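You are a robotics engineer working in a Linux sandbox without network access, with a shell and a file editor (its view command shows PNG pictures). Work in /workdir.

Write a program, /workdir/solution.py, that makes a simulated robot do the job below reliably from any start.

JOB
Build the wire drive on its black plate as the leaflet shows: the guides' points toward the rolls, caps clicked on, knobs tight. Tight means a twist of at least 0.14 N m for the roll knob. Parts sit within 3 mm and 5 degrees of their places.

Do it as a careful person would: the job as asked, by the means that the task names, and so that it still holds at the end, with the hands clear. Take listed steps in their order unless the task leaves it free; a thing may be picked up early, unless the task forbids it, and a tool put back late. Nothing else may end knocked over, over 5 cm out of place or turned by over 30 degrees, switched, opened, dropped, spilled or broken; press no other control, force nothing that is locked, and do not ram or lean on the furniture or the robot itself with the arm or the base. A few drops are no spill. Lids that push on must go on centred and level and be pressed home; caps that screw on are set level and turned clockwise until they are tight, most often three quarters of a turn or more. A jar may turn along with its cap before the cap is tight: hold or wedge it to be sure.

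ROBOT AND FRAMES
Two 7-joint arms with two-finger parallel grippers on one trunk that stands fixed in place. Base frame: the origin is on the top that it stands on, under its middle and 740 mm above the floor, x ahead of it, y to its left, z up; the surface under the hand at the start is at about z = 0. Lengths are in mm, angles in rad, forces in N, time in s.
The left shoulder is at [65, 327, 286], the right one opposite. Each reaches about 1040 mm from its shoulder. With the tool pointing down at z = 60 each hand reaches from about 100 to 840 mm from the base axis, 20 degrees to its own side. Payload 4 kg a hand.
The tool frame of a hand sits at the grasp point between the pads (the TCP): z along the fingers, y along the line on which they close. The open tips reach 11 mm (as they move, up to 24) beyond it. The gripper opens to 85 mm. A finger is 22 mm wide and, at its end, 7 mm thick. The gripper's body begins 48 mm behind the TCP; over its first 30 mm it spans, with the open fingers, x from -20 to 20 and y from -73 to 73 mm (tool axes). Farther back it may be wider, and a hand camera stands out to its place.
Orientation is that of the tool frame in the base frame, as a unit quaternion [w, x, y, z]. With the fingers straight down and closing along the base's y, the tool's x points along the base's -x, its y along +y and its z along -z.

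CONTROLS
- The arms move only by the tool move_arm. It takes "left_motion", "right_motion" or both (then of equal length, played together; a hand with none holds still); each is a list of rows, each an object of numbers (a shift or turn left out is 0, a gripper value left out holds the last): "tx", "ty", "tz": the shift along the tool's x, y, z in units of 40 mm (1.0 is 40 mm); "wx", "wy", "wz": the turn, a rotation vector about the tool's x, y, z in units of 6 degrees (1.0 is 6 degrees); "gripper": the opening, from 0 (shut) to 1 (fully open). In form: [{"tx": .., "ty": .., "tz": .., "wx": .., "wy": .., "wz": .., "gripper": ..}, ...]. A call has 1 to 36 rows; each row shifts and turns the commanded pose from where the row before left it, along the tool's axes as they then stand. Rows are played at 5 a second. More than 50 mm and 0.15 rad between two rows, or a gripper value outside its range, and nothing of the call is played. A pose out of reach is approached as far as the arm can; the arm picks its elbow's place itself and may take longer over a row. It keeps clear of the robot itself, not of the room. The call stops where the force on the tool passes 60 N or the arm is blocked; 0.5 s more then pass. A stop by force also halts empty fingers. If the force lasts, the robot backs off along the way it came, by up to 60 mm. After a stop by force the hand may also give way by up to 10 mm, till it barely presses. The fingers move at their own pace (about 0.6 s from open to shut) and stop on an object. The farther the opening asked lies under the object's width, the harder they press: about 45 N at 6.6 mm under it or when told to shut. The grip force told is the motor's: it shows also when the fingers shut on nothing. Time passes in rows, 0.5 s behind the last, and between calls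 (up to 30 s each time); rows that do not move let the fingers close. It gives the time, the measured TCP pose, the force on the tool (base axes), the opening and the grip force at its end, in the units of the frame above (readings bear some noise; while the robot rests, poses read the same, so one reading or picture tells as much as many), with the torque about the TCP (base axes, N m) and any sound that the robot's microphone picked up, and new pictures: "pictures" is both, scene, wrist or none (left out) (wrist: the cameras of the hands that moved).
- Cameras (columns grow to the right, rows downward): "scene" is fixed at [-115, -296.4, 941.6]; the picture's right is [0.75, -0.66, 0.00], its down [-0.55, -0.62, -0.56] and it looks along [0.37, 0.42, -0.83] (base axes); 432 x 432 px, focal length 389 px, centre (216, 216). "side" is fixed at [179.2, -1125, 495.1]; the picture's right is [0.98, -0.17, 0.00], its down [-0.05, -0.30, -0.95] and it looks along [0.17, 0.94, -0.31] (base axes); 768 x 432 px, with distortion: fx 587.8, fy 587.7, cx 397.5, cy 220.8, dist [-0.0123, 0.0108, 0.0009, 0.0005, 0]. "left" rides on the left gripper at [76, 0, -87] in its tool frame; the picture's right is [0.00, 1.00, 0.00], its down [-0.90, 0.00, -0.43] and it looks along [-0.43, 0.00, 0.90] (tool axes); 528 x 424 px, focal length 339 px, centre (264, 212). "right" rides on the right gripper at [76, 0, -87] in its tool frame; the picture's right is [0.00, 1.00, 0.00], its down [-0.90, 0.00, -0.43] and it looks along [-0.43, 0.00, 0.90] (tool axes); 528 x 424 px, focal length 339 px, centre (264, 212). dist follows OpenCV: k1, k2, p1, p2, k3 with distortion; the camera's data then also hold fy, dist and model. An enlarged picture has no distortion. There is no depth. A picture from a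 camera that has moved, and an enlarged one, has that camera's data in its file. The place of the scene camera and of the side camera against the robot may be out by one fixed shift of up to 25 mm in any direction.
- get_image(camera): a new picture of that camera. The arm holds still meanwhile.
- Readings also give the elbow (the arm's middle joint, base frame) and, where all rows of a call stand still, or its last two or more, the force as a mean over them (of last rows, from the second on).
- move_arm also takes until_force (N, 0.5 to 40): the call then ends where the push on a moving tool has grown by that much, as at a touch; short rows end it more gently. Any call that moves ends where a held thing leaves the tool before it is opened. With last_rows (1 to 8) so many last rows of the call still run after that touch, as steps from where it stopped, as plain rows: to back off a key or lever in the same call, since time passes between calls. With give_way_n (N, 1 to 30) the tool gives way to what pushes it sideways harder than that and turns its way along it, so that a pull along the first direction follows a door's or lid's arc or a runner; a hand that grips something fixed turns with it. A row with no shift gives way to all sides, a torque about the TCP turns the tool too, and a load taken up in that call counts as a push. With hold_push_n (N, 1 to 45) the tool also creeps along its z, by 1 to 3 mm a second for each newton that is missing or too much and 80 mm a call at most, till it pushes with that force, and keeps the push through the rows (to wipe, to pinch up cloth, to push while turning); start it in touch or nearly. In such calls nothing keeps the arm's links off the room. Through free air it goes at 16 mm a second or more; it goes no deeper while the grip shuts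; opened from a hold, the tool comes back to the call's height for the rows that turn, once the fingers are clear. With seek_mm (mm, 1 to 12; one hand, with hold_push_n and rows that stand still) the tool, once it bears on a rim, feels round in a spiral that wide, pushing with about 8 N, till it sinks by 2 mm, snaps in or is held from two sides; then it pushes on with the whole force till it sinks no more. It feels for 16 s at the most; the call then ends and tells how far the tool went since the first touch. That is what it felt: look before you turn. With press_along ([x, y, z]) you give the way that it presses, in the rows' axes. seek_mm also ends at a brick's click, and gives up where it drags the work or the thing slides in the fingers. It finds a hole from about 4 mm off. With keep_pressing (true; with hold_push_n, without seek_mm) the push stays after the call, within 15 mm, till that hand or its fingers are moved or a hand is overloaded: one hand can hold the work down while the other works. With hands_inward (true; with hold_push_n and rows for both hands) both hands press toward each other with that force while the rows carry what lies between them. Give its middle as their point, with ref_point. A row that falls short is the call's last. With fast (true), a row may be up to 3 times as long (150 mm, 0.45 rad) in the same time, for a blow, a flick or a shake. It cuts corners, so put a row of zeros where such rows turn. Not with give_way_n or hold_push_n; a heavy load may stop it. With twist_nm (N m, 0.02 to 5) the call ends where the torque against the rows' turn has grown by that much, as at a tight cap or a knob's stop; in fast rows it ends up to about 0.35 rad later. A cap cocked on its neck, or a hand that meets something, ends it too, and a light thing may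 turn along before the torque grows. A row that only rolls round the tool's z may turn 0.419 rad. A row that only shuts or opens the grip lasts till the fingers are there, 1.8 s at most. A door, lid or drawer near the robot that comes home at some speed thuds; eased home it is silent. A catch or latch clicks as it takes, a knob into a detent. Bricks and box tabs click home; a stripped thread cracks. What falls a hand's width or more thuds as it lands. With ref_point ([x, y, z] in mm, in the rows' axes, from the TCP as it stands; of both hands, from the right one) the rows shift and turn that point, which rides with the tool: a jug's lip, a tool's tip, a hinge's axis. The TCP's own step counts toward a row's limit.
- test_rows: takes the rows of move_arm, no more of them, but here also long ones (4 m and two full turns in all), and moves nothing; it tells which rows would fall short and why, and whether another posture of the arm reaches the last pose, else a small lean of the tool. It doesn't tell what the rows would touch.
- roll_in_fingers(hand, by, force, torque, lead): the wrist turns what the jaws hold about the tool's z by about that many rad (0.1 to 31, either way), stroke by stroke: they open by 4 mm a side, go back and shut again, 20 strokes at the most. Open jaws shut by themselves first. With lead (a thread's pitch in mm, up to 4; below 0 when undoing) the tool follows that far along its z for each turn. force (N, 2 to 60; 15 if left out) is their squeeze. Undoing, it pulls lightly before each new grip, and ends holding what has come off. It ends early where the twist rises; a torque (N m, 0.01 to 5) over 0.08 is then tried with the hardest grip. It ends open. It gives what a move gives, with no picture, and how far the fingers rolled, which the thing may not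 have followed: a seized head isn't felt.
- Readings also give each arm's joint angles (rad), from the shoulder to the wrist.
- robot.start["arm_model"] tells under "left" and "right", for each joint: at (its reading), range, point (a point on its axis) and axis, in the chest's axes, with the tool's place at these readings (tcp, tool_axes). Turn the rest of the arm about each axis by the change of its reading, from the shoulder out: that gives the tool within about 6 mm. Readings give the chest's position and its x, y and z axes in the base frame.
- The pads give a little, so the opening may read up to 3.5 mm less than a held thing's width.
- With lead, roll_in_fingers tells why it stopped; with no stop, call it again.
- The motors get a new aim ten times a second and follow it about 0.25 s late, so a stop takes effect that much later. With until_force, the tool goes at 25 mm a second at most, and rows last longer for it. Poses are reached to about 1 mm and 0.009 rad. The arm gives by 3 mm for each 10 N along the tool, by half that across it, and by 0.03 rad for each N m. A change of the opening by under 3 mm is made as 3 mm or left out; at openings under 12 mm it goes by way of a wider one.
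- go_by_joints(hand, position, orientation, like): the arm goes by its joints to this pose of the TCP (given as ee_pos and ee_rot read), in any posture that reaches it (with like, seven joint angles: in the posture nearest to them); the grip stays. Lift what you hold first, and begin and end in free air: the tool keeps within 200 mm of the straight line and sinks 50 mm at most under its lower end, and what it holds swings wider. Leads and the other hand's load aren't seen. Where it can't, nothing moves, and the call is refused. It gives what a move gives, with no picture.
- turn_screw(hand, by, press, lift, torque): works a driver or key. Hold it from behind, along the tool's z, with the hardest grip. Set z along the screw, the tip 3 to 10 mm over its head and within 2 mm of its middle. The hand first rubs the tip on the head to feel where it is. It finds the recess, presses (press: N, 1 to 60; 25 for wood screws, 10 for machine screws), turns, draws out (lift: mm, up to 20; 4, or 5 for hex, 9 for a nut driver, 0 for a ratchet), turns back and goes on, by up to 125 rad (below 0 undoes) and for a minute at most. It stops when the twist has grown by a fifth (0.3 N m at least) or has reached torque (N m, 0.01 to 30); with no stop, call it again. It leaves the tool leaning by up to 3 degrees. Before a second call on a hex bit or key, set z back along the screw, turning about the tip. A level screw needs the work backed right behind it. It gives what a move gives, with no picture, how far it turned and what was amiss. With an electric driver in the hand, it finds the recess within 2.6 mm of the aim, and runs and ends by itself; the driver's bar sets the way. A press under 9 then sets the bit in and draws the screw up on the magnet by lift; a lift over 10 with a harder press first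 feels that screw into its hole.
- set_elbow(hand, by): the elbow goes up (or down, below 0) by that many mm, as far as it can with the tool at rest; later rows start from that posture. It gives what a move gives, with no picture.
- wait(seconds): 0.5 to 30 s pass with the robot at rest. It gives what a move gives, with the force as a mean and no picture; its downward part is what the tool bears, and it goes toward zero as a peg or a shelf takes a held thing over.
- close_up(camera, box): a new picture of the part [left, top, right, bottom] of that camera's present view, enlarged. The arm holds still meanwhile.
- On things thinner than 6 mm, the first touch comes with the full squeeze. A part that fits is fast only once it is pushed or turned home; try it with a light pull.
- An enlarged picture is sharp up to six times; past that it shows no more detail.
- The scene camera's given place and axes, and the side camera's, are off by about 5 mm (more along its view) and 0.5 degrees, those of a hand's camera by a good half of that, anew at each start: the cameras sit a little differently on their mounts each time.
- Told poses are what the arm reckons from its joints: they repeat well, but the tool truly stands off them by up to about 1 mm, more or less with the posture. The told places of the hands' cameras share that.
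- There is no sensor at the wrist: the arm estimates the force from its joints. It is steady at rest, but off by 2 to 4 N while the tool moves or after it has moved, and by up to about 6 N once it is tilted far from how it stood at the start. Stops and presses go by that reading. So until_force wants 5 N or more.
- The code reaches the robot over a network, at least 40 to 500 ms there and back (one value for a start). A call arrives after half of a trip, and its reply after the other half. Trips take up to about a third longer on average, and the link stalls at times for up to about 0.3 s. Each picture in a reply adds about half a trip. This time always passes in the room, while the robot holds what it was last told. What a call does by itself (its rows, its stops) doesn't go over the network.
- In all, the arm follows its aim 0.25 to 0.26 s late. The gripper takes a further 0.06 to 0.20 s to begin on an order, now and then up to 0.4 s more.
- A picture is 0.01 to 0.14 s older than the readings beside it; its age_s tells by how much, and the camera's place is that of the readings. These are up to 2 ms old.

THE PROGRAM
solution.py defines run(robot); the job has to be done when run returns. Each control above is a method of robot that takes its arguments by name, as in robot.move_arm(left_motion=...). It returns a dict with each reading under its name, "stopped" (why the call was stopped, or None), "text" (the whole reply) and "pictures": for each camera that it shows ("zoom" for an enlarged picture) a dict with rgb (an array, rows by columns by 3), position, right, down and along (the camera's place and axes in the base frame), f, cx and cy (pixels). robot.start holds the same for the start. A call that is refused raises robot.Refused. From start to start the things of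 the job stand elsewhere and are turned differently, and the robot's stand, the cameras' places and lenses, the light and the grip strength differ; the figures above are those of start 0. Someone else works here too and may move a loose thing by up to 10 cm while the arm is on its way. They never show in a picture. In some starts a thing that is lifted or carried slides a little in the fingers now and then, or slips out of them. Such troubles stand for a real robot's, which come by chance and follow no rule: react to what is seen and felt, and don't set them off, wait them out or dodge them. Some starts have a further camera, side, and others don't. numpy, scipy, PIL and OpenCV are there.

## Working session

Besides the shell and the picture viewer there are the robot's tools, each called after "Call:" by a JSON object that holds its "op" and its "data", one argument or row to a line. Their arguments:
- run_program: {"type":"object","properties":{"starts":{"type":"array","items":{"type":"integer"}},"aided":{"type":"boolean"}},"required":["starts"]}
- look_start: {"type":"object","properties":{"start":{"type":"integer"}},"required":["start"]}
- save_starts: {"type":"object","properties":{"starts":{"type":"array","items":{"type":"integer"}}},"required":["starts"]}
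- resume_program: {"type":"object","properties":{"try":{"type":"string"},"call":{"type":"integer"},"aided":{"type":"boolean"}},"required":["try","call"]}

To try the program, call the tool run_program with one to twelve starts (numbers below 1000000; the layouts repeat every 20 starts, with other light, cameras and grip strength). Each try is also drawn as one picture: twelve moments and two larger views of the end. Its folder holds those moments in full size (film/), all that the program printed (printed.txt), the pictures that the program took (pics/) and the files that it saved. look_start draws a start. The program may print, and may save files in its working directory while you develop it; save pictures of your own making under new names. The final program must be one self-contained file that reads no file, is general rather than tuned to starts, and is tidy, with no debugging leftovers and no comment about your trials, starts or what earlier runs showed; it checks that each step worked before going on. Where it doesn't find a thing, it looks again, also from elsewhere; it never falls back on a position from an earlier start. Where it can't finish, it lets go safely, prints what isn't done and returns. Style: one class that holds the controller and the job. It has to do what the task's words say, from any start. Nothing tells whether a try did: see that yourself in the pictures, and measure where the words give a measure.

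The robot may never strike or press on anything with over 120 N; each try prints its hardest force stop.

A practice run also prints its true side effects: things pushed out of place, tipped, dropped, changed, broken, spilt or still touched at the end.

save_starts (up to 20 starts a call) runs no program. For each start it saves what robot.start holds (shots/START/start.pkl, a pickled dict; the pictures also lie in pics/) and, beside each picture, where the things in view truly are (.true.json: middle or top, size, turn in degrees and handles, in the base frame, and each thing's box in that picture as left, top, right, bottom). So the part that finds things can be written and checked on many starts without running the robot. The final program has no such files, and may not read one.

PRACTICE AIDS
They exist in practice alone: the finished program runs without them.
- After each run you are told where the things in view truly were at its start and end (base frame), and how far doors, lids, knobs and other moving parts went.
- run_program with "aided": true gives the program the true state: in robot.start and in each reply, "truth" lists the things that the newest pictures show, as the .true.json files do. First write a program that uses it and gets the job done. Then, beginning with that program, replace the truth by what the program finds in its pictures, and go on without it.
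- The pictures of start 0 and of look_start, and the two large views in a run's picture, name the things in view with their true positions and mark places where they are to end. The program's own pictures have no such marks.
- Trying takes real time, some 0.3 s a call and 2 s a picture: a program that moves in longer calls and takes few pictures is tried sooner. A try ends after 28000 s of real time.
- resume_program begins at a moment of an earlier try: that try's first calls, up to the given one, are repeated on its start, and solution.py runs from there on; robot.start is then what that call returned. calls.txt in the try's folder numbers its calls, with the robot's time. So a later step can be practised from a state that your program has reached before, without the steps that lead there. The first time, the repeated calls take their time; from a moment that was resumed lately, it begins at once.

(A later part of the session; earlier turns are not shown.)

Call:
{"op": "run_program", "data": {
  "starts": [20,29,38,45,47,48,50,51,52,53,56,49]
}}

```text
start 20: the program ran to its end; ended at 1072 s after 402 calls; force stops 0; side effects: none; picture: runs/019_start20/film.png
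truly, at the start (base frame, mm): drive gear middle [203.0, 44.0, 12.0], turned 70.0 degrees; roll gear middle [382.0, 409.0, 12.0], turned -43.0 degrees; grooved feed roll middle [422.0, -119.0, 7.0], turned 32.0 degrees; roll gear middle [280.0, 545.0, 12.0], turned 132.0 degrees; grooved feed roll middle [114.0, -76.0, 7.0], turned -138.0 degrees; roll gear middle [153.0, 138.0, 12.0], turned 49.0 degrees; plain feed roll middle [552.0, -204.0, 7.0], turned 137.0 degrees; roll gear middle [456.0, 219.0, 12.0], turned 84.0 degrees; plain feed roll middle [139.0, -216.0, 7.0], turned 78.0 degrees; inlet wire guide middle [276.0, 319.0, 21.0], turned 89.0 degrees; middle wire guide middle [555.0, 386.0, 21.0], turned 71.0 degrees; outlet wire guide middle [229.0, 142.0, 21.0], turned -172.0 degrees; roll knob middle [290.0, -129.0, 14.0], turned -48.0 degrees; roll knob middle [410.0, -314.0, 14.0], turned 60.0 degrees; axle cap middle [353.0, -86.0, 8.0], turned -173.0 degrees; axle cap middle [189.0, -41.0, 8.0], turned -24.0 degrees
truly, at the end (base frame, mm): drive gear middle [342.0, 90.0, 62.0], turned 90.0 degrees; roll gear middle [374.0, 125.0, 62.0], turned -43.0 degrees; grooved feed roll middle [374.0, 126.0, 67.0], turned 31.0 degrees; roll gear middle [374.0, 55.0, 62.0], turned 132.0 degrees; grooved feed roll middle [374.0, 56.0, 67.0], turned -64.0 degrees; roll gear middle [415.0, 55.0, 62.0], turned 95.0 degrees; plain feed roll middle [414.0, 126.0, 67.0], turned 137.0 degrees; roll gear middle [414.0, 125.0, 62.0], turned 144.0 degrees; plain feed roll middle [415.0, 55.0, 67.0], turned 125.0 degrees; inlet wire guide middle [394.0, 163.0, 71.0], turned -90.0 degrees; middle wire guide middle [394.0, 90.0, 71.0], turned 90.0 degrees; outlet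 wire guide middle [394.0, 17.0, 71.0], turned 90.0 degrees; roll knob middle [373.0, 55.0, 88.0], turned -46.0 degrees; roll knob middle [373.0, 125.0, 88.0], turned 65.0 degrees; axle cap middle [414.0, 55.0, 82.0], turned -173.0 degrees; axle cap middle [342.0, 90.0, 82.0], turned -24.0 degrees
calls 402 t 1072.2 cpu 21 troubles []

start 29: the program ran to its end; ended at 1851 s after 865 calls; force stops 0; side effects: none; picture: runs/019_start29/film.png
truly, at the start (base frame, mm): drive gear middle [298.0, 284.0, 12.0], turned 66.0 degrees; roll gear middle [266.0, -218.0, 12.0], turned 151.0 degrees; grooved feed roll middle [292.0, -300.0, 7.0], turned -98.0 degrees; roll gear middle [227.0, 255.0, 12.0], turned 4.0 degrees; grooved feed roll middle [516.0, -34.0, 7.0], turned 113.0 degrees; roll gear middle [621.0, 302.0, 12.0], turned -140.0 degrees; plain feed roll middle [232.0, -47.0, 7.0], turned -147.0 degrees; roll gear middle [275.0, 76.0, 12.0], turned 38.0 degrees; plain feed roll middle [513.0, -384.0, 7.0], turned -77.0 degrees; inlet wire guide middle [211.0, 110.0, 21.0], turned 122.0 degrees; middle wire guide middle [466.0, 342.0, 21.0], turned -174.0 degrees; outlet wire guide middle [147.0, 345.0, 21.0], turned -90.0 degrees; roll knob middle [379.0, -223.0, 14.0], turned -165.0 degrees; roll knob middle [313.0, -137.0, 14.0], turned 55.0 degrees; axle cap middle [206.0, -386.0, 8.0], turned 129.0 degrees; axle cap middle [455.0, -245.0, 8.0], turned -106.0 degrees
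truly, at the end (base frame, mm): drive gear middle [342.0, -10.0, 62.0], turned 90.0 degrees; roll gear middle [414.0, 25.0, 62.0], turned -178.0 degrees; grooved feed roll middle [374.0, -44.0, 67.0], turned -65.0 degrees; roll gear middle [373.0, 25.0, 62.0], turned 34.0 degrees; grooved feed roll middle [373.0, 25.0, 67.0], turned 142.0 degrees; roll gear middle [415.0, -45.0, 62.0], turned -166.0 degrees; plain feed roll middle [414.0, 26.0, 67.0], turned -145.0 degrees; roll gear middle [373.0, -44.0, 62.0], turned 23.0 degrees; plain feed roll middle [415.0, -45.0, 67.0], turned -30.0 degrees; inlet wire guide middle [394.0, 63.0, 71.0], turned -90.0 degrees; middle wire guide middle [394.0, -10.0, 71.0], turned -90.0 degrees; outlet wire guide middle [164.0, 239.0, 8.0], turned -90.0 degrees; roll knob middle [379.0, -223.0, 14.0], turned -165.0 degrees; roll knob middle [313.0, -137.0, 14.0], turned 55.0 degrees; axle cap middle [206.0, -386.0, 8.0], turned 129.0 degrees; axle cap middle [455.0, -245.0, 8.0], turned -106.0 degrees
Starting over with the right plain roll: the plain roll slipped out of the fingers.
Starting over with the outlet guide: the outlet guide isn't where it was seen.
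Starting over with the outlet guide: the outlet guide isn't where it was seen.
Starting over with the outlet guide: the outlet guide isn't where it was seen.
Starting over with the outlet guide: the outlet guide isn't where it was seen.
Starting over with the outlet guide: the outlet guide isn't where it was seen.
Starting over with the outlet guide: the outlet guide isn't where it was seen.
Starting over with the outlet guide: the outlet guide isn't where it was seen.
Starting over with the outlet guide: the outlet guide isn't where it was seen.
Starting over with the outlet guide: the outlet guide isn't where it was seen.
Not fitted: outlet guide, left cap, right cap, drive gear's cap, left knob, right knob
calls 865 t 1850.7 cpu 46 troubles [' the plain roll slipped out of the fingers', ' the plain roll slipped out of the fingers', " the outlet guide isn't where it was seen", " the outlet guide isn't where it was seen", " the outlet guide isn't where it was seen", " the outlet guide isn't where it was seen", " the outlet guide isn't where it was seen", " the outlet guide isn't where it was seen"]

start 38: the program ran to its end; ended at 1164 s after 458 calls; force stops 0; side effects: none; picture: runs/019_start38/film.png
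truly, at the start (base frame, mm): drive gear middle [334.0, 112.0, 12.0], turned -137.0 degrees; roll gear middle [396.0, 357.0, 12.0], turned -160.0 degrees; grooved feed roll middle [487.0, -150.0, 7.0], turned 38.0 degrees; roll gear middle [127.0, 85.0, 12.0], turned 0.0 degrees; grooved feed roll middle [154.0, -268.0, 7.0], turned -141.0 degrees; roll gear middle [284.0, 225.0, 12.0], turned -175.0 degrees; plain feed roll middle [199.0, -111.0, 7.0], turned -174.0 degrees; roll gear middle [137.0, 224.0, 12.0], turned 122.0 degrees; plain feed roll middle [397.0, -486.0, 7.0], turned 51.0 degrees; inlet wire guide middle [450.0, 54.0, 21.0], turned -95.0 degrees; middle wire guide middle [483.0, 143.0, 21.0], turned 173.0 degrees; outlet wire guide middle [493.0, -80.0, 21.0], turned 118.0 degrees; roll knob middle [352.0, -297.0, 14.0], turned -113.0 degrees; roll knob middle [148.0, -402.0, 14.0], turned -23.0 degrees; axle cap middle [174.0, -181.0, 8.0], turned -60.0 degrees; axle cap middle [423.0, -334.0, 8.0], turned 96.0 degrees
truly, at the end (base frame, mm): drive gear middle [342.0, -110.0, 62.0], turned -90.0 degrees; roll gear middle [414.0, -145.0, 62.0], turned 168.0 degrees; grooved feed roll middle [373.0, -146.0, 67.0], turned 52.0 degrees; roll gear middle [374.0, -75.0, 62.0], turned 15.0 degrees; grooved feed roll middle [374.0, -75.0, 67.0], turned -110.0 degrees; roll gear middle [415.0, -75.0, 62.0], turned -174.0 degrees; plain feed roll middle [415.0, -74.0, 67.0], turned -174.0 degrees; roll gear middle [373.0, -145.0, 62.0], turned 107.0 degrees; plain feed roll middle [414.0, -145.0, 67.0], turned 141.0 degrees; inlet wire guide middle [394.0, -37.0, 71.0], turned -90.0 degrees; middle wire guide middle [394.0, -110.0, 71.0], turned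 -90.0 degrees; outlet wire guide middle [394.0, -183.0, 71.0], turned 90.0 degrees; roll knob middle [374.0, -75.0, 88.0], turned -108.0 degrees; roll knob middle [374.0, -145.0, 88.0], turned -4.0 degrees; axle cap middle [342.0, -110.0, 82.0], turned -29.0 degrees; axle cap middle [415.0, -145.0, 82.0], turned 96.0 degrees
calls 458 t 1164.0 cpu 26 troubles []

start 45: the program ran to its end; ended at 1085 s after 432 calls; force stops 0; side effects: none; picture: runs/019_start45/film.png
truly, at the start (base frame, mm): drive gear middle [110.0, 174.0, 12.0], turned -155.0 degrees; roll gear middle [357.0, 376.0, 12.0], turned 36.0 degrees; grooved feed roll middle [192.0, -128.0, 7.0], turned 19.0 degrees; roll gear middle [360.0, 293.0, 12.0], turned 94.0 degrees; grooved feed roll middle [455.0, -99.0, 7.0], turned -49.0 degrees; roll gear middle [123.0, -38.0, 12.0], turned -91.0 degrees; plain feed roll middle [186.0, 85.0, 7.0], turned -43.0 degrees; roll gear middle [227.0, 401.0, 12.0], turned -161.0 degrees; plain feed roll middle [460.0, -311.0, 7.0], turned 34.0 degrees; inlet wire guide middle [187.0, 18.0, 21.0], turned 167.0 degrees; middle wire guide middle [572.0, 350.0, 21.0], turned 132.0 degrees; outlet wire guide middle [428.0, 250.0, 21.0], turned 82.0 degrees; roll knob middle [254.0, -272.0, 14.0], turned 94.0 degrees; roll knob middle [432.0, 95.0, 14.0], turned -106.0 degrees; axle cap middle [290.0, -175.0, 8.0], turned -57.0 degrees; axle cap middle [434.0, -193.0, 8.0], turned 18.0 degrees
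truly, at the end (base frame, mm): drive gear middle [292.0, -10.0, 62.0], turned 180.0 degrees; roll gear middle [365.0, 25.0, 62.0], turned 79.0 degrees; grooved feed roll middle [323.0, -45.0, 67.0], turned 49.0 degrees; roll gear middle [323.0, -45.0, 62.0], turned 152.0 degrees; grooved feed roll middle [323.0, 25.0, 67.0], turned -155.0 degrees; roll gear middle [323.0, 25.0, 62.0], turned -30.0 degrees; plain feed roll middle [364.0, 25.0, 67.0], turned -42.0 degrees; roll gear middle [364.0, -45.0, 62.0], turned -86.0 degrees; plain feed roll middle [364.0, -45.0, 67.0], turned 48.0 degrees; inlet wire guide middle [344.0, 63.0, 71.0], turned -90.0 degrees; middle wire guide middle [344.0, -10.0, 71.0], turned 90.0 degrees; outlet wire guide middle [344.0, -83.0, 71.0], turned 90.0 degrees; roll knob middle [323.0, -45.0, 88.0], turned 99.0 degrees; roll knob middle [323.0, 25.0, 88.0], turned -101.0 degrees; axle cap middle [364.0, 25.0, 82.0], turned -57.0 degrees; axle cap middle [364.0, -45.0, 82.0], turned 15.0 degrees
calls 432 t 1085.3 cpu 24 troubles []

start 47: the program ran to its end; ended at 1069 s after 464 calls; force stops 0; side effects: none; picture: runs/019_start47/film.png
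truly, at the start (base frame, mm): drive gear middle [303.0, 230.0, 12.0], turned -67.0 degrees; roll gear middle [218.0, 206.0, 12.0], turned -78.0 degrees; grooved feed roll middle [373.0, -114.0, 7.0], turned 24.0 degrees; roll gear middle [424.0, 345.0, 12.0], turned 19.0 degrees; grooved feed roll middle [283.0, -93.0, 7.0], turned 156.0 degrees; roll gear middle [190.0, 422.0, 12.0], turned 141.0 degrees; plain feed roll middle [114.0, 38.0, 7.0], turned 1.0 degrees; roll gear middle [248.0, 334.0, 12.0], turned 133.0 degrees; plain feed roll middle [385.0, -283.0, 7.0], turned 98.0 degrees; inlet wire guide middle [141.0, 155.0, 21.0], turned -71.0 degrees; middle wire guide middle [183.0, 348.0, 21.0], turned -90.0 degrees; outlet wire guide middle [408.0, 72.0, 21.0], turned 74.0 degrees; roll knob middle [169.0, -135.0, 14.0], turned 50.0 degrees; roll knob middle [88.0, -56.0, 14.0], turned -128.0 degrees; axle cap middle [284.0, -158.0, 8.0], turned -168.0 degrees; axle cap middle [346.0, -402.0, 8.0], turned 55.0 degrees
truly, at the end (base frame, mm): drive gear middle [242.0, 40.0, 62.0], turned -90.0 degrees; grooved feed roll middle [274.0, 75.0, 67.0], turned -6.0 degrees; roll gear middle [273.0, 5.0, 62.0], turned 63.0 degrees; grooved feed roll middle [273.0, 6.0, 67.0], turned -144.0 degrees; roll gear middle [315.0, 5.0, 62.0], turned 78.0 degrees; plain feed roll middle [315.0, 5.0, 67.0], turned -28.0 degrees; roll gear middle [315.0, 75.0, 62.0], turned 148.0 degrees; plain feed roll middle [315.0, 75.0, 67.0], turned 98.0 degrees; inlet wire guide middle [294.0, 113.0, 71.0], turned -90.0 degrees; middle wire guide middle [294.0, 40.0, 71.0], turned -90.0 degrees; outlet wire guide middle [294.0, -33.0, 71.0], turned 90.0 degrees; roll knob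 middle [273.0, 75.0, 88.0], turned 50.0 degrees; roll knob middle [273.0, 5.0, 88.0], turned -139.0 degrees; axle cap middle [314.0, 5.0, 82.0], turned -108.0 degrees; axle cap middle [314.0, 75.0, 82.0], turned 55.0 degrees; axle cap middle [242.0, 40.0, 82.0], turned 74.0 degrees
Starting over with the drive gear: the fingers missed the drive gear.
Starting over with the front left gear: the roll gear slipped out of the fingers.
calls 464 t 1068.8 cpu 27 troubles [' the fingers missed the drive gear', ' the roll gear slipped out of the fingers']

start 48: the program ran to its end; ended at 1244 s after 425 calls; force stops 0; side effects: none; picture: runs/019_start48/film.png
truly, at the start (base frame, mm): drive gear middle [552.0, 404.0, 12.0], turned 139.0 degrees; roll gear middle [450.0, 232.0, 12.0], turned -105.0 degrees; grooved feed roll middle [261.0, -25.0, 7.0], turned 98.0 degrees; roll gear middle [224.0, 128.0, 12.0], turned -45.0 degrees; grooved feed roll middle [473.0, -294.0, 7.0], turned -89.0 degrees; roll gear middle [322.0, 483.0, 12.0], turned 19.0 degrees; plain feed roll middle [481.0, -182.0, 7.0], turned 75.0 degrees; roll gear middle [623.0, 519.0, 12.0], turned 58.0 degrees; plain feed roll middle [185.0, -87.0, 7.0], turned 81.0 degrees; inlet wire guide middle [325.0, 312.0, 21.0], turned -22.0 degrees; middle wire guide middle [306.0, 253.0, 21.0], turned -100.0 degrees; outlet wire guide middle [160.0, 391.0, 21.0], turned -48.0 degrees; roll knob middle [485.0, 140.0, 14.0], turned -131.0 degrees; roll knob middle [426.0, -357.0, 14.0], turned 151.0 degrees; axle cap middle [346.0, -348.0, 8.0], turned -8.0 degrees; axle cap middle [513.0, 41.0, 8.0], turned 34.0 degrees
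truly, at the end (base frame, mm): drive gear middle [342.0, 90.0, 62.0], turned -180.0 degrees; roll gear middle [373.0, 55.0, 62.0], turned -90.0 degrees; grooved feed roll middle [373.0, 55.0, 67.0], turned 97.0 degrees; roll gear middle [414.0, 126.0, 62.0], turned -27.0 degrees; grooved feed roll middle [373.0, 126.0, 67.0], turned -59.0 degrees; roll gear middle [373.0, 125.0, 62.0], turned -26.0 degrees; plain feed roll middle [414.0, 55.0, 67.0], turned 135.0 degrees; roll gear middle [414.0, 55.0, 62.0], turned 13.0 degrees; plain feed roll middle [414.0, 126.0, 67.0], turned 84.0 degrees; inlet wire guide middle [394.0, 163.0, 71.0], turned -90.0 degrees; middle wire guide middle [394.0, 90.0, 71.0], turned -90.0 degrees; outlet wire guide middle [394.0, 18.0, 71.0], turned 90.0 degrees; roll knob middle [373.0, 55.0, 88.0], turned -131.0 degrees; roll knob middle [373.0, 125.0, 88.0], turned 155.0 degrees; axle cap middle [342.0, 90.0, 82.0], turned -9.0 degrees; axle cap middle [414.0, 55.0, 82.0], turned 34.0 degrees
calls 425 t 1243.6 cpu 23 troubles []

start 50: the program ran to its end; ended at 1070 s after 426 calls; force stops 0; side effects: none; picture: runs/019_start50/film.png
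truly, at the start (base frame, mm): drive gear middle [343.0, 213.0, 12.0], turned -113.0 degrees; roll gear middle [171.0, 84.0, 12.0], turned -29.0 degrees; grooved feed roll middle [145.0, 7.0, 7.0], turned -77.0 degrees; roll gear middle [422.0, 283.0, 12.0], turned 176.0 degrees; grooved feed roll middle [233.0, -432.0, 7.0], turned 98.0 degrees; roll gear middle [422.0, 82.0, 12.0], turned -84.0 degrees; plain feed roll middle [153.0, -117.0, 7.0], turned -102.0 degrees; roll gear middle [265.0, 149.0, 12.0], turned -48.0 degrees; plain feed roll middle [52.0, -110.0, 7.0], turned -159.0 degrees; inlet wire guide middle [288.0, 285.0, 21.0], turned 141.0 degrees; middle wire guide middle [234.0, 367.0, 21.0], turned -31.0 degrees; outlet wire guide middle [161.0, 170.0, 21.0], turned -172.0 degrees; roll knob middle [408.0, -459.0, 14.0], turned 65.0 degrees; roll knob middle [204.0, 8.0, 14.0], turned 87.0 degrees; axle cap middle [251.0, -179.0, 8.0], turned 68.0 degrees; axle cap middle [164.0, -190.0, 8.0], turned -5.0 degrees
truly, at the end (base frame, mm): drive gear middle [292.0, -10.0, 62.0], turned -90.0 degrees; roll gear middle [323.0, -45.0, 62.0], turned -59.0 degrees; grooved feed roll middle [323.0, 25.0, 67.0], turned -36.0 degrees; roll gear middle [365.0, 25.0, 62.0], turned 136.0 degrees; grooved feed roll middle [323.0, -45.0, 67.0], turned 141.0 degrees; roll gear middle [364.0, -45.0, 62.0], turned -77.0 degrees; plain feed roll middle [365.0, 26.0, 67.0], turned -102.0 degrees; roll gear middle [323.0, 25.0, 62.0], turned -18.0 degrees; plain feed roll middle [364.0, -45.0, 67.0], turned -159.0 degrees; inlet wire guide middle [344.0, 63.0, 71.0], turned -90.0 degrees; middle wire guide middle [344.0, -10.0, 71.0], turned -90.0 degrees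; outlet wire guide middle [344.0, -83.0, 71.0], turned 90.0 degrees; roll knob middle [323.0, -45.0, 88.0], turned 142.0 degrees; roll knob middle [323.0, 25.0, 88.0], turned 87.0 degrees; axle cap middle [292.0, -10.0, 82.0], turned 69.0 degrees; axle cap middle [364.0, -45.0, 82.0], turned 69.0 degrees
calls 426 t 1070.1 cpu 23 troubles []

start 51: the program ran to its end; ended at 1265 s after 430 calls; force stops 0; side effects: none; picture: runs/019_start51/film.png
truly, at the start (base frame, mm): drive gear middle [459.0, 328.0, 12.0], turned -76.0 degrees; roll gear middle [490.0, 34.0, 12.0], turned 16.0 degrees; grooved feed roll middle [306.0, -175.0, 7.0], turned 8.0 degrees; roll gear middle [475.0, 436.0, 12.0], turned -79.0 degrees; grooved feed roll middle [515.0, -242.0, 7.0], turned 21.0 degrees; roll gear middle [361.0, 377.0, 12.0], turned 72.0 degrees; plain feed roll middle [386.0, -219.0, 7.0], turned 81.0 degrees; roll gear middle [362.0, 158.0, 12.0], turned 43.0 degrees; plain feed roll middle [283.0, -368.0, 7.0], turned 134.0 degrees; inlet wire guide middle [207.0, 242.0, 21.0], turned 136.0 degrees; middle wire guide middle [223.0, 83.0, 21.0], turned -139.0 degrees; outlet wire guide middle [91.0, 198.0, 21.0], turned -28.0 degrees; roll knob middle [506.0, -331.0, 14.0], turned -46.0 degrees; roll knob middle [442.0, -223.0, 14.0], turned 3.0 degrees; axle cap middle [382.0, -420.0, 8.0], turned 170.0 degrees; axle cap middle [451.0, -381.0, 8.0], turned -36.0 degrees
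truly, at the end (base frame, mm): drive gear middle [342.0, -10.0, 62.0], turned -90.0 degrees; roll gear middle [414.0, -45.0, 62.0], turned 0.0 degrees; grooved feed roll middle [374.0, 25.0, 67.0], turned 54.0 degrees; roll gear middle [414.0, 26.0, 62.0], turned -37.0 degrees; grooved feed roll middle [374.0, -44.0, 67.0], turned 95.0 degrees; roll gear middle [374.0, -44.0, 62.0], turned 118.0 degrees; plain feed roll middle [414.0, 26.0, 67.0], turned 86.0 degrees; roll gear middle [374.0, 25.0, 62.0], turned 44.0 degrees; plain feed roll middle [414.0, -45.0, 67.0], turned 165.0 degrees; inlet wire guide middle [394.0, 63.0, 71.0], turned -90.0 degrees; middle wire guide middle [394.0, -10.0, 71.0], turned 90.0 degrees; outlet wire guide middle [394.0, -83.0, 71.0], turned 90.0 degrees; roll knob middle [374.0, -45.0, 88.0], turned -44.0 degrees; roll knob middle [373.0, 25.0, 88.0], turned 5.0 degrees; axle cap middle [414.0, 25.0, 82.0], turned 168.0 degrees; axle cap middle [415.0, -45.0, 82.0], turned -39.0 degrees
Starting over with the left plain roll: the plain roll doesn't go in.
calls 430 t 1265.1 cpu 24 troubles [" the plain roll doesn't go in"]

start 52: the program ran to its end; ended at 1048 s after 419 calls; force stops 0; side effects: none; picture: runs/019_start52/film.png
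truly, at the start (base frame, mm): drive gear middle [243.0, 56.0, 12.0], turned -127.0 degrees; roll gear middle [500.0, 318.0, 12.0], turned -88.0 degrees; grooved feed roll middle [261.0, -144.0, 7.0], turned -135.0 degrees; roll gear middle [274.0, 171.0, 12.0], turned -15.0 degrees; grooved feed roll middle [437.0, -289.0, 7.0], turned 114.0 degrees; roll gear middle [485.0, 82.0, 12.0], turned 65.0 degrees; plain feed roll middle [132.0, -237.0, 7.0], turned 87.0 degrees; roll gear middle [417.0, 174.0, 12.0], turned -123.0 degrees; plain feed roll middle [186.0, -392.0, 7.0], turned -126.0 degrees; inlet wire guide middle [533.0, 381.0, 21.0], turned -127.0 degrees; middle wire guide middle [433.0, 255.0, 21.0], turned 93.0 degrees; outlet wire guide middle [409.0, 324.0, 21.0], turned 136.0 degrees; roll knob middle [308.0, -295.0, 14.0], turned -62.0 degrees; roll knob middle [342.0, -469.0, 14.0], turned -139.0 degrees; axle cap middle [587.0, -356.0, 8.0], turned 79.0 degrees; axle cap middle [374.0, -168.0, 8.0], turned 180.0 degrees
truly, at the end (base frame, mm): drive gear middle [342.0, -9.0, 62.0], turned -90.0 degrees; roll gear middle [415.0, -44.0, 62.0], turned -119.0 degrees; grooved feed roll middle [373.0, 25.0, 67.0], turned -135.0 degrees; roll gear middle [373.0, 25.0, 62.0], turned 19.0 degrees; grooved feed roll middle [373.0, -45.0, 67.0], turned -172.0 degrees; roll gear middle [414.0, 25.0, 62.0], turned 64.0 degrees; plain feed roll middle [414.0, 25.0, 67.0], turned 88.0 degrees; roll gear middle [374.0, -45.0, 62.0], turned -152.0 degrees; plain feed roll middle [415.0, -44.0, 67.0], turned -65.0 degrees; inlet wire guide middle [394.0, 63.0, 71.0], turned -90.0 degrees; middle wire guide middle [394.0, -10.0, 71.0], turned 90.0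 degrees; outlet wire guide middle [394.0, -83.0, 71.0], turned 90.0 degrees; roll knob middle [374.0, -45.0, 88.0], turned -72.0 degrees; roll knob middle [373.0, 25.0, 88.0], turned -133.0 degrees; axle cap middle [342.0, -10.0, 82.0], turned 136.0 degrees; axle cap middle [415.0, -45.0, 82.0], turned 180.0 degrees
Starting over with the right knob: the knob isn't where it was seen.
calls 419 t 1048.3 cpu 22 troubles [" the knob isn't where it was seen"]

start 53: the program ran to its end; ended at 1171 s after 434 calls; force stops 0; side effects: none; picture: runs/019_start53/film.png
truly, at the start (base frame, mm): drive gear middle [330.0, 348.0, 12.0], turned 87.0 degrees; roll gear middle [313.0, 501.0, 12.0], turned -98.0 degrees; grooved feed roll middle [279.0, -139.0, 7.0], turned -130.0 degrees; roll gear middle [547.0, 270.0, 12.0], turned 147.0 degrees; grooved feed roll middle [349.0, -143.0, 7.0], turned -87.0 degrees; roll gear middle [251.0, 26.0, 12.0], turned -62.0 degrees; plain feed roll middle [166.0, -252.0, 7.0], turned -149.0 degrees; roll gear middle [156.0, 91.0, 12.0], turned 146.0 degrees; plain feed roll middle [389.0, -245.0, 7.0], turned -119.0 degrees; inlet wire guide middle [458.0, 242.0, 21.0], turned -5.0 degrees; middle wire guide middle [401.0, 482.0, 21.0], turned -69.0 degrees; outlet wire guide middle [272.0, 232.0, 21.0], turned 123.0 degrees; roll knob middle [449.0, -57.0, 14.0], turned 92.0 degrees; roll knob middle [487.0, -206.0, 14.0], turned -71.0 degrees; axle cap middle [127.0, -74.0, 8.0], turned -70.0 degrees; axle cap middle [254.0, -39.0, 8.0], turned 78.0 degrees
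truly, at the end (base frame, mm): drive gear middle [342.0, 90.0, 62.0], turned 90.0 degrees; roll gear middle [374.0, 55.0, 62.0], turned -127.0 degrees; grooved feed roll middle [374.0, 125.0, 67.0], turned -129.0 degrees; roll gear middle [415.0, 125.0, 62.0], turned 147.0 degrees; grooved feed roll middle [374.0, 56.0, 67.0], turned -87.0 degrees; roll gear middle [374.0, 125.0, 62.0], turned -17.0 degrees; plain feed roll middle [414.0, 55.0, 67.0], turned -147.0 degrees; roll gear middle [414.0, 55.0, 62.0], turned 161.0 degrees; plain feed roll middle [415.0, 125.0, 67.0], turned -119.0 degrees; inlet wire guide middle [394.0, 163.0, 71.0], turned -90.0 degrees; middle wire guide middle [394.0, 90.0, 71.0], turned -90.0 degrees; outlet wire guide middle [394.0, 17.0, 71.0], turned 90.0 degrees; roll knob middle [373.0, 125.0, 88.0], turned 94.0 degrees; roll knob middle [373.0, 55.0, 88.0], turned -23.0 degrees; axle cap middle [414.0, 55.0, 82.0], turned -25.0 degrees; axle cap middle [414.0, 125.0, 82.0], turned 107.0 degrees
Starting over with the right plain roll: the plain roll slipped out of the fingers.
calls 433 t 1171.0 cpu 26 troubles [' the plain roll slipped out of the fingers']

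start 56: the program ran to its end; ended at 1123 s after 448 calls; force stops 0; side effects: none; picture: runs/019_start56/film.png
truly, at the start (base frame, mm): drive gear middle [542.0, 196.0, 12.0], turned 145.0 degrees; roll gear middle [410.0, 218.0, 12.0], turned 42.0 degrees; grooved feed roll middle [130.0, -144.0, 7.0], turned -120.0 degrees; roll gear middle [186.0, 47.0, 12.0], turned 163.0 degrees; grooved feed roll middle [271.0, -306.0, 7.0], turned 15.0 degrees; roll gear middle [486.0, 297.0, 12.0], turned 84.0 degrees; plain feed roll middle [214.0, -121.0, 7.0], turned -175.0 degrees; roll gear middle [346.0, 387.0, 12.0], turned -98.0 degrees; plain feed roll middle [420.0, -247.0, 7.0], turned -85.0 degrees; inlet wire guide middle [280.0, 421.0, 21.0], turned 49.0 degrees; middle wire guide middle [372.0, 316.0, 21.0], turned 56.0 degrees; outlet wire guide middle [609.0, 295.0, 21.0], turned 18.0 degrees; roll knob middle [491.0, -200.0, 14.0], turned 142.0 degrees; roll knob middle [486.0, -119.0, 14.0], turned -49.0 degrees; axle cap middle [269.0, -201.0, 8.0], turned -54.0 degrees; axle cap middle [220.0, -376.0, 8.0], turned 134.0 degrees
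truly, at the end (base frame, mm): drive gear middle [342.0, -10.0, 62.0], turned -177.0 degrees; roll gear middle [374.0, 25.0, 62.0], turned 42.0 degrees; grooved feed roll middle [374.0, 25.0, 67.0], turned -75.0 degrees; roll gear middle [373.0, -45.0, 62.0], turned -168.0 degrees; grooved feed roll middle [373.0, -45.0, 67.0], turned 1.0 degrees; roll gear middle [414.0, 25.0, 62.0], turned 129.0 degrees; plain feed roll middle [414.0, 25.0, 67.0], turned -175.0 degrees; roll gear middle [414.0, -45.0, 62.0], turned -99.0 degrees; plain feed roll middle [414.0, -45.0, 67.0], turned -25.0 degrees; inlet wire guide middle [394.0, 63.0, 71.0], turned -90.0 degrees; middle wire guide middle [394.0, -10.0, 71.0], turned 90.0 degrees; outlet wire guide middle [394.0, -83.0, 71.0], turned 90.0 degrees; roll knob middle [373.0, -45.0, 88.0], turned -170.0 degrees; roll knob middle [373.0, 25.0, 88.0], turned -47.0 degrees; axle cap middle [414.0, 25.0, 82.0], turned -8.0 degrees; axle cap middle [342.0, -10.0, 82.0], turned 135.0 degrees
Starting over with the left cap: the fingers missed the cap.
calls 448 t 1122.8 cpu 24 troubles [' the fingers missed the cap']

start 49: the program ran to its end; ended at 1087 s after 441 calls; force stops 0; side effects: none; picture: runs/019_start49/film.png
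truly, at the start (base frame, mm): drive gear middle [298.0, 284.0, 12.0], turned 66.0 degrees; roll gear middle [266.0, -218.0, 12.0], turned 151.0 degrees; grooved feed roll middle [292.0, -300.0, 7.0], turned -98.0 degrees; roll gear middle [227.0, 255.0, 12.0], turned 4.0 degrees; grooved feed roll middle [516.0, -34.0, 7.0], turned 113.0 degrees; roll gear middle [622.0, 301.0, 12.0], turned -140.0 degrees; plain feed roll middle [232.0, -47.0, 7.0], turned -147.0 degrees; roll gear middle [275.0, 75.0, 12.0], turned 38.0 degrees; plain feed roll middle [513.0, -384.0, 7.0], turned -77.0 degrees; inlet wire guide middle [211.0, 110.0, 21.0], turned 122.0 degrees; middle wire guide middle [466.0, 342.0, 21.0], turned -174.0 degrees; outlet wire guide middle [148.0, 345.0, 21.0], turned -90.0 degrees; roll knob middle [379.0, -223.0, 14.0], turned -165.0 degrees; roll knob middle [312.0, -137.0, 14.0], turned 55.0 degrees; axle cap middle [205.0, -386.0, 8.0], turned 129.0 degrees; axle cap middle [455.0, -245.0, 8.0], turned -106.0 degrees
truly, at the end (base frame, mm): drive gear middle [342.0, -10.0, 62.0], turned 90.0 degrees; roll gear middle [414.0, -45.0, 62.0], turned 151.0 degrees; grooved feed roll middle [374.0, -45.0, 67.0], turned -158.0 degrees; roll gear middle [374.0, 25.0, 62.0], turned 34.0 degrees; grooved feed roll middle [374.0, 25.0, 67.0], turned 142.0 degrees; roll gear middle [415.0, 25.0, 62.0], turned -169.0 degrees; plain feed roll middle [415.0, 26.0, 67.0], turned -143.0 degrees; roll gear middle [374.0, -45.0, 62.0], turned 23.0 degrees; plain feed roll middle [414.0, -46.0, 67.0], turned -3.0 degrees; inlet wire guide middle [394.0, 63.0, 71.0], turned -90.0 degrees; middle wire guide middle [394.0, -10.0, 71.0], turned -90.0 degrees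; outlet wire guide middle [394.0, -83.0, 71.0], turned 90.0 degrees; roll knob middle [373.0, 25.0, 88.0], turned -163.0 degrees; roll knob middle [373.0, -45.0, 88.0], turned 60.0 degrees; axle cap middle [342.0, -10.0, 82.0], turned 143.0 degrees; axle cap middle [414.0, 25.0, 82.0], turned -124.0 degrees
calls 441 t 1087.4 cpu 21 troubles []
```

```bash
cd /workdir; ls; ls runs | tail -30; wc -l src/*.py; cat dev/build.sh
```

```text
__pycache__
data
dev
pics
runs
shots
solution.py
src
start0
trials.txt
016_start6
016_start9
017_start15
017_start5
017_start6
017_start9
018_start17
018_start18
018_start20
018_start21
018_start22
018_start23
018_start24
018_start26
018_start29
018_start34
018_start35
018_start39
019_start20
019_start29
019_start38
019_start45
019_start47
019_start48
019_start49
019_start50
019_start51
019_start52
019_start53
019_start56
  251 src/a_head.py
  439 src/b_vision.py
  630 src/c_job.py
 1320 total
#!/bin/bash
# dev/build.sh [final | extra-file]
cd /workdir
cat src/a_head.py src/b_vision.py src/c_job.py > solution.py
if [ "$1" != final ]; then cat dev/harness.py $1 >> solution.py; fi
python3 -m py_compile solution.py && wc -l solution.py
```

```bash
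cd /workdir; cat src/a_head.py
```

```text
"""Builds the wire drive on its plate, in the order of the leaflet.

The hand cameras find the plate, the leaflet and the loose parts. Each part is
looked at closely, gripped, measured again in the fingers above its place and
pushed home. Lengths are in mm and angles in degrees unless noted.
"""
import itertools
from collections import Counter, namedtuple
from contextlib import suppress
from functools import partial
from types import SimpleNamespace

import cv2
import numpy as np
from scipy import ndimage
from scipy.spatial.transform import Rotation

# ------------------------------------------------------------------ the kit

# body: the upright cylinders (radius, top) that make up a part's outline;
# reach: the radius it takes up on the table; width: what the fingers close on
# (for a guide, across its flat sides); tips: the fingertips' height over its foot,
# as a rule and where room is short; period: the turn after which it fits again,
# 0 if it fits at any.
Kind = namedtuple("Kind", "colour body reach width tips period")
KINDS = {
    "drive gear": Kind("brass", ((26.5, 10), (11, 24)), 27, 21.8, (12.5, 16), 90),
    "roll gear": Kind("grey", ((20.5, 10), (11, 24)), 21, 21.8, (12.5, 16), 0),
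    "plain roll": Kind("orange", ((20, 13),), 20, 40, (3.5, 5.5), 0),
    "grooved roll": Kind("green", ((20, 13),), 20, 40, (3.5, 3.5), 0),
    "inlet guide": Kind("blue", ((10, 42),), 26, 16, (27, 34), 360),
    "middle guide": Kind("white", ((7.7, 42),), 20, 12, (27, 34), 180),
    "outlet guide": Kind("red", ((10, 42),), 26, 16, (27, 34), 360),
    "cap": Kind("yellow", ((13.5, 15),), 14, 27, (4, 6), 0),
    "knob": Kind("grey", ((14, 3), (12.5, 28)), 14, 25, (17, 20), 0),
}
THREAD, PITCH = 5.5, 1.0  # how far a knob is screwed down, and how far for each turn
TIGHT = 0.22              # N m; the job asks for 0.14 at least

# The plate's frame: origin in the middle of its top, x along the arrow, y toward
# the motor. A place gives the part's foot when it is home, the height at which
# it first meets the plate, and for a guide the way that its point faces.
Place = namedtuple("Place", "name kind x y z entry facing")
PLATE_TOP = 50.0
FRONT, BACK, WIRE, SHAFT = -2.45, 38.5, 18.0, -33.8
PLACES = (
    Place("drive gear", "drive gear", 0, SHAFT, 0, 33, 0),
    Place("front left gear", "roll gear", -35, FRONT, 0, 36, 0),
    Place("front right gear", "roll gear", 35, FRONT, 0, 36, 0),
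    Place("back left gear", "roll gear", -35, BACK, 0, 33, 0),
    Place("back right gear", "roll gear", 35, BACK, 0, 33, 0),
    Place("left plain roll", "plain roll", -35, BACK, 10, 24, 0),
    Place("right plain roll", "plain roll", 35, BACK, 10, 24, 0),
    Place("left grooved roll", "grooved roll", -35, FRONT, 10, 24, 0),
    Place("right grooved roll", "grooved roll", 35, FRONT, 10, 24, 0),
    Place("inlet guide", "inlet guide", -74.9, WIRE, 0, 14, 0),
    Place("middle guide", "middle guide", 0, WIRE, 0, 14, 0),
    Place("outlet guide", "outlet guide", 74.9, WIRE, 0, 14, 180),
    Place("left cap", "cap", -35, BACK, 24, 33, 0),
    Place("right cap", "cap", 35, BACK, 24, 33, 0),
    Place("drive gear's cap", "cap", 0, SHAFT, 24, 33, 0),
    Place("left knob", "knob", -35, FRONT, 24, 36, 0),
    Place("right knob", "knob", 35, FRONT, 24, 36, 0),
)
ARROW = ((80.1, -51.9), (65.75, -45.75), (65.75, -50.35), (39.9, -50.35),
         (39.9, -53.45), (65.75, -53.45), (65.75, -58.05))
HOUSING = ((-101, -71, -50), (101, 71, 0.5))
MOTOR = (15.5, -22.0, 117.0)     # a cylinder along y: its radius, the z of its axis, the y of its end
LEAFLET = (210.0, 139.0, 266.0)  # half its width; how far back and up its top edge is

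# ---------------------------------------------------------------- the robot

SIDES = {"left": 1, "right": -1}
SHOULDER = {hand: np.array([60.0, 330.0 * side, 285.7]) for hand, side in SIDES.items()}
WRIST_TO_TCP = 309.5
# The robot's own feet on the table, as upright cylinders (x, y, radius, top).
ROBOT_FEET = ((60, 330, 58, 330), (60, -330, 58, 330), (0, 0, 50, 330), (52, 0, 32, 105))
# Rounds of spots (x, y on a hand's own side, yaw) from above which the table is searched.
SCANS = (((300, 450, 180), (520, 380, 135), (400, 0, 90), (250, 130, 90)),
         ((150, 520, 150), (450, 500, 100), (560, 200, 200), (330, 200, 220), (120, 100, 30)))
HOVER = 70.0  # a hand looks at a part from this far above its grip
LEANS = (0, 12, 22, 30, 38, -12, -22, -30, -38, 46)  # the leans at which a hand may grip
UPRIGHT = 6.0  # a part is fitted by a hand that leans no more than this
HIGH = 345.0  # at this height a hand is clear of everything on the table
UP = np.array([0.0, 0.0, 1.0])

# A hand's pose: the TCP, the turn about the vertical (unwrapped, so that it tells
# the wrist's winding) and the lean about the line on which the fingers close.
Pose = namedtuple("Pose", "at yaw lean")

# A way to take a part: how good it is, the hand and its pose, the width that the
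# fingers close on and their opening before that.
Grip = namedtuple("Grip", "merit part hand pose width opening")

# A part in the fingers: its foot in the tool's frame, the hand's lean at which it
# stands upright, its yaw less the hand's, and the opening that it keeps.
Hold = namedtuple("Hold", "name foot lean twist width")


def turned(axis, degrees):
    c, s = np.cos(np.radians(degrees)), np.sin(np.radians(degrees))
    return np.array({"x": [[1, 0, 0], [0, c, -s], [0, s, c]],
                     "y": [[c, 0, s], [0, 1, 0], [-s, 0, c]],
                     "z": [[c, -s, 0], [s, c, 0], [0, 0, 1]]}[axis], float)


def tool_axes(yaw, lean):
    return turned("z", yaw) @ turned("y", lean + 180)


def wrapped(degrees, period=360):
    return (degrees + period / 2) % period - period / 2


def heading(vector):
    return np.degrees(np.arctan2(vector[1], vector[0]))


def unit(vectors):
    return vectors / (np.linalg.norm(vectors, axis=-1, keepdims=True) + 1e-12)


def tip_reach(opening):
    """How far the fingertips stand beyond the TCP."""
    return 24.0 - 13.0 * ((opening - 10.0) / 75.0) ** 2


def finger_balls(opening, side):
    """Balls (x, y, z, radius) that fill one finger, in the tool's frame."""
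    y, z = opening / 2, tip_reach(opening)
    balls = [(x, y + 3.8, z - d, 3.8) for x in (-7.2, 0, 7.2) for d in (3.8, 12, 22, 33)]
    balls += [(x, y + 8, z - d, 5.5) for x in (-3, 3) for d in (12, 22, 32)]
    balls += [(0, y + 16, z - 52, 18), (0, 53, -66, 20), (0, 20, -70, 22)]
    return np.array(balls, float) * [1, side, 1, 1]


def hand_balls(opening):
    """Balls that fill the whole hand with its cameras, up to the wrist."""
    body = [(0, 0, z, 46) for z in range(-120, -340, -40)]
    body += [(84, 0, -102, 26), (55, 0, -116, 18), (-44, 0, -116, 30),
             (58, -28, -164, 28), (58, 28, -164, 28)]
    return np.vstack([finger_balls(opening, 1), finger_balls(opening, -1), body])


def finger_solids(opening):
    """The corners of boxes that cover both fingers, in the tool's frame."""
    y, z = opening / 2, tip_reach(opening)
    boxes = [box_corners((-11.5, y, z - 40), (11.5, y + 8.5, z + 0.5)),
             box_corners((-9, y + 4, z - 50), (9, y + 15, z - 5)),
             box_corners((-14, y + 2, z - 64), (14, y + 26, z - 42)),
             np.vstack([box_corners((-18, y + 1, z - 62), (18, y + 28, z - 52)),
                        box_corners((-18, min(y, 4), -80), (18, 72, -66))])]
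    return [box * [1, side, 1] for box in boxes for side in (1, -1)]


def box_corners(low, high):
    return np.array(list(itertools.product(*zip(low, high))), float)


def cylinder_corners(foot, radius, top):
    angles = np.linspace(0, 2 * np.pi, 16, endpoint=False)
    return foot + np.array([(radius * np.cos(a), radius * np.sin(a), z) for a in angles for z in (0, top)])


def placed(frame, points):
    """Points of an upright frame (x, y, z, yaw) in the base frame."""
    return np.asarray(points, float) @ turned("z", frame[3]).T + frame[:3]


def raised(pose, by):
    return pose._replace(at=pose.at + by * UP)


def wrist_of(hand, pose):
    """The middle of the wrist, from the shoulder."""
    return pose.at - WRIST_TO_TCP * tool_axes(pose.yaw, pose.lean)[:, 2] - SHOULDER[hand]


def ease(hand, pose):
    """How far a pose lies within the elbow's range (mm) and the wrist's (degrees)."""
    wrist = wrist_of(hand, pose)
    span, winding = np.linalg.norm(wrist), SIDES[hand] * (pose.yaw - heading(wrist))
    return min(span - 255, 720 - span, 2 * (winding - 25), 2 * (335 - winding))


def yaws_for(hand, point, step, first=0.0):
    """The yaws, step apart, that a wrist over this point can be wound to."""
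    middle = heading(point - SHOULDER[hand]) + 180 * SIDES[hand]
    return [yaw for yaw in first % step + np.arange(-720, 720, step) if abs(yaw - middle) < 175]


def in_steps(poses):
    """The poses after the first, with as many between them as the rows' limits ask for."""
    path = []
    for a, b in zip(poses, poses[1:]):
        size = max(np.linalg.norm(b.at - a.at) / 40, np.hypot(b.yaw - a.yaw, b.lean - a.lean) / 7.5)
        count = int(np.ceil(size - 1e-3))
        path += [Pose(*(p + (q - p) * (k + 1) / count for p, q in zip(a, b))) for k in range(count)]
    return path or [poses[-1]]


def in_between(poses):
    """The poses, with two more between each pair."""
    return [Pose(*(p + (q - p) * k / 3 for p, q in zip(a, b))) for a, b in zip(poses, poses[1:]) for k in (1, 2, 3)]


def lifted(hand, pose, height):
    """The pose raised to at least this height, away from the other arm and drawn in to stay within reach."""
    pose = raised(pose, max(0.0, height - pose.at[2]))
    apart = (pose.at - SHOULDER[hand] * [1, -1, 1]) * [1, 1, 0]
    pose = pose._replace(at=pose.at + max(0.55 * pose.at[2] - np.linalg.norm(apart), 0) * unit(apart))
    wrist = wrist_of(hand, pose)
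    excess = np.hypot(*wrist[:2]) - np.sqrt(max(722 ** 2 - wrist[2] ** 2, 0))
    return pose._replace(at=pose.at - max(excess, 0) * unit(wrist * [1, 1, 0]))


def route(hand, start, goal, height):
    """A way up to this height, round the shoulder and down to the goal."""
    ends = []
    for pose in (start, goal):
        wrist = wrist_of(hand, lifted(hand, pose, height))
        ends.append(np.array([np.hypot(*wrist[:2]), heading(wrist), wrist[2], pose.yaw, pose.lean]))
    change = abs(ends[1] - ends[0])
    sweep = np.radians(change[1]) * max(ends[0][0], ends[1][0])
    count = int(max(np.linalg.norm([change[0], sweep, change[2]]) / 38, np.hypot(*change[3:]) / 7.4)) + 2
    crossing = []
    for radius, azimuth, z, yaw, lean in np.linspace(*ends, count):
        wrist = SHOULDER[hand] + turned("z", azimuth) @ [radius, 0, z]
        crossing.append(Pose(wrist + WRIST_TO_TCP * tool_axes(yaw, lean)[:, 2], yaw, lean))
    return in_steps([start, *crossing, goal])


def grip_pose(tips, width, yaw, lean):
    """The hand's pose with its fingertips closed on this point; leaning, it uses the lower corner of its pads."""
    aside = -np.clip(lean / 3, -5, 5)
    tips = tips + (11 - abs(aside)) * abs(np.sin(np.radians(lean))) * UP
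    return Pose(tips - tool_axes(yaw, lean) @ [aside, 0, tip_reach(width)], yaw, lean)


def carry_pose(hold, foot, yaw):
    """The hand's pose, at this yaw, that has the held part upright on this spot."""
    return Pose(foot - tool_axes(yaw, hold.lean) @ hold.foot, yaw, hold.lean)


def same_grip(grip, hand, pose):
    near = np.linalg.norm(grip.pose.at - pose.at) < 30 and abs(grip.pose.yaw - pose.yaw) < 40
    return grip.hand == hand and near and abs(grip.pose.lean - pose.lean) < 15


def best_of(grips):
    return max(filter(None, grips), key=lambda grip: grip.merit, default=None)
```

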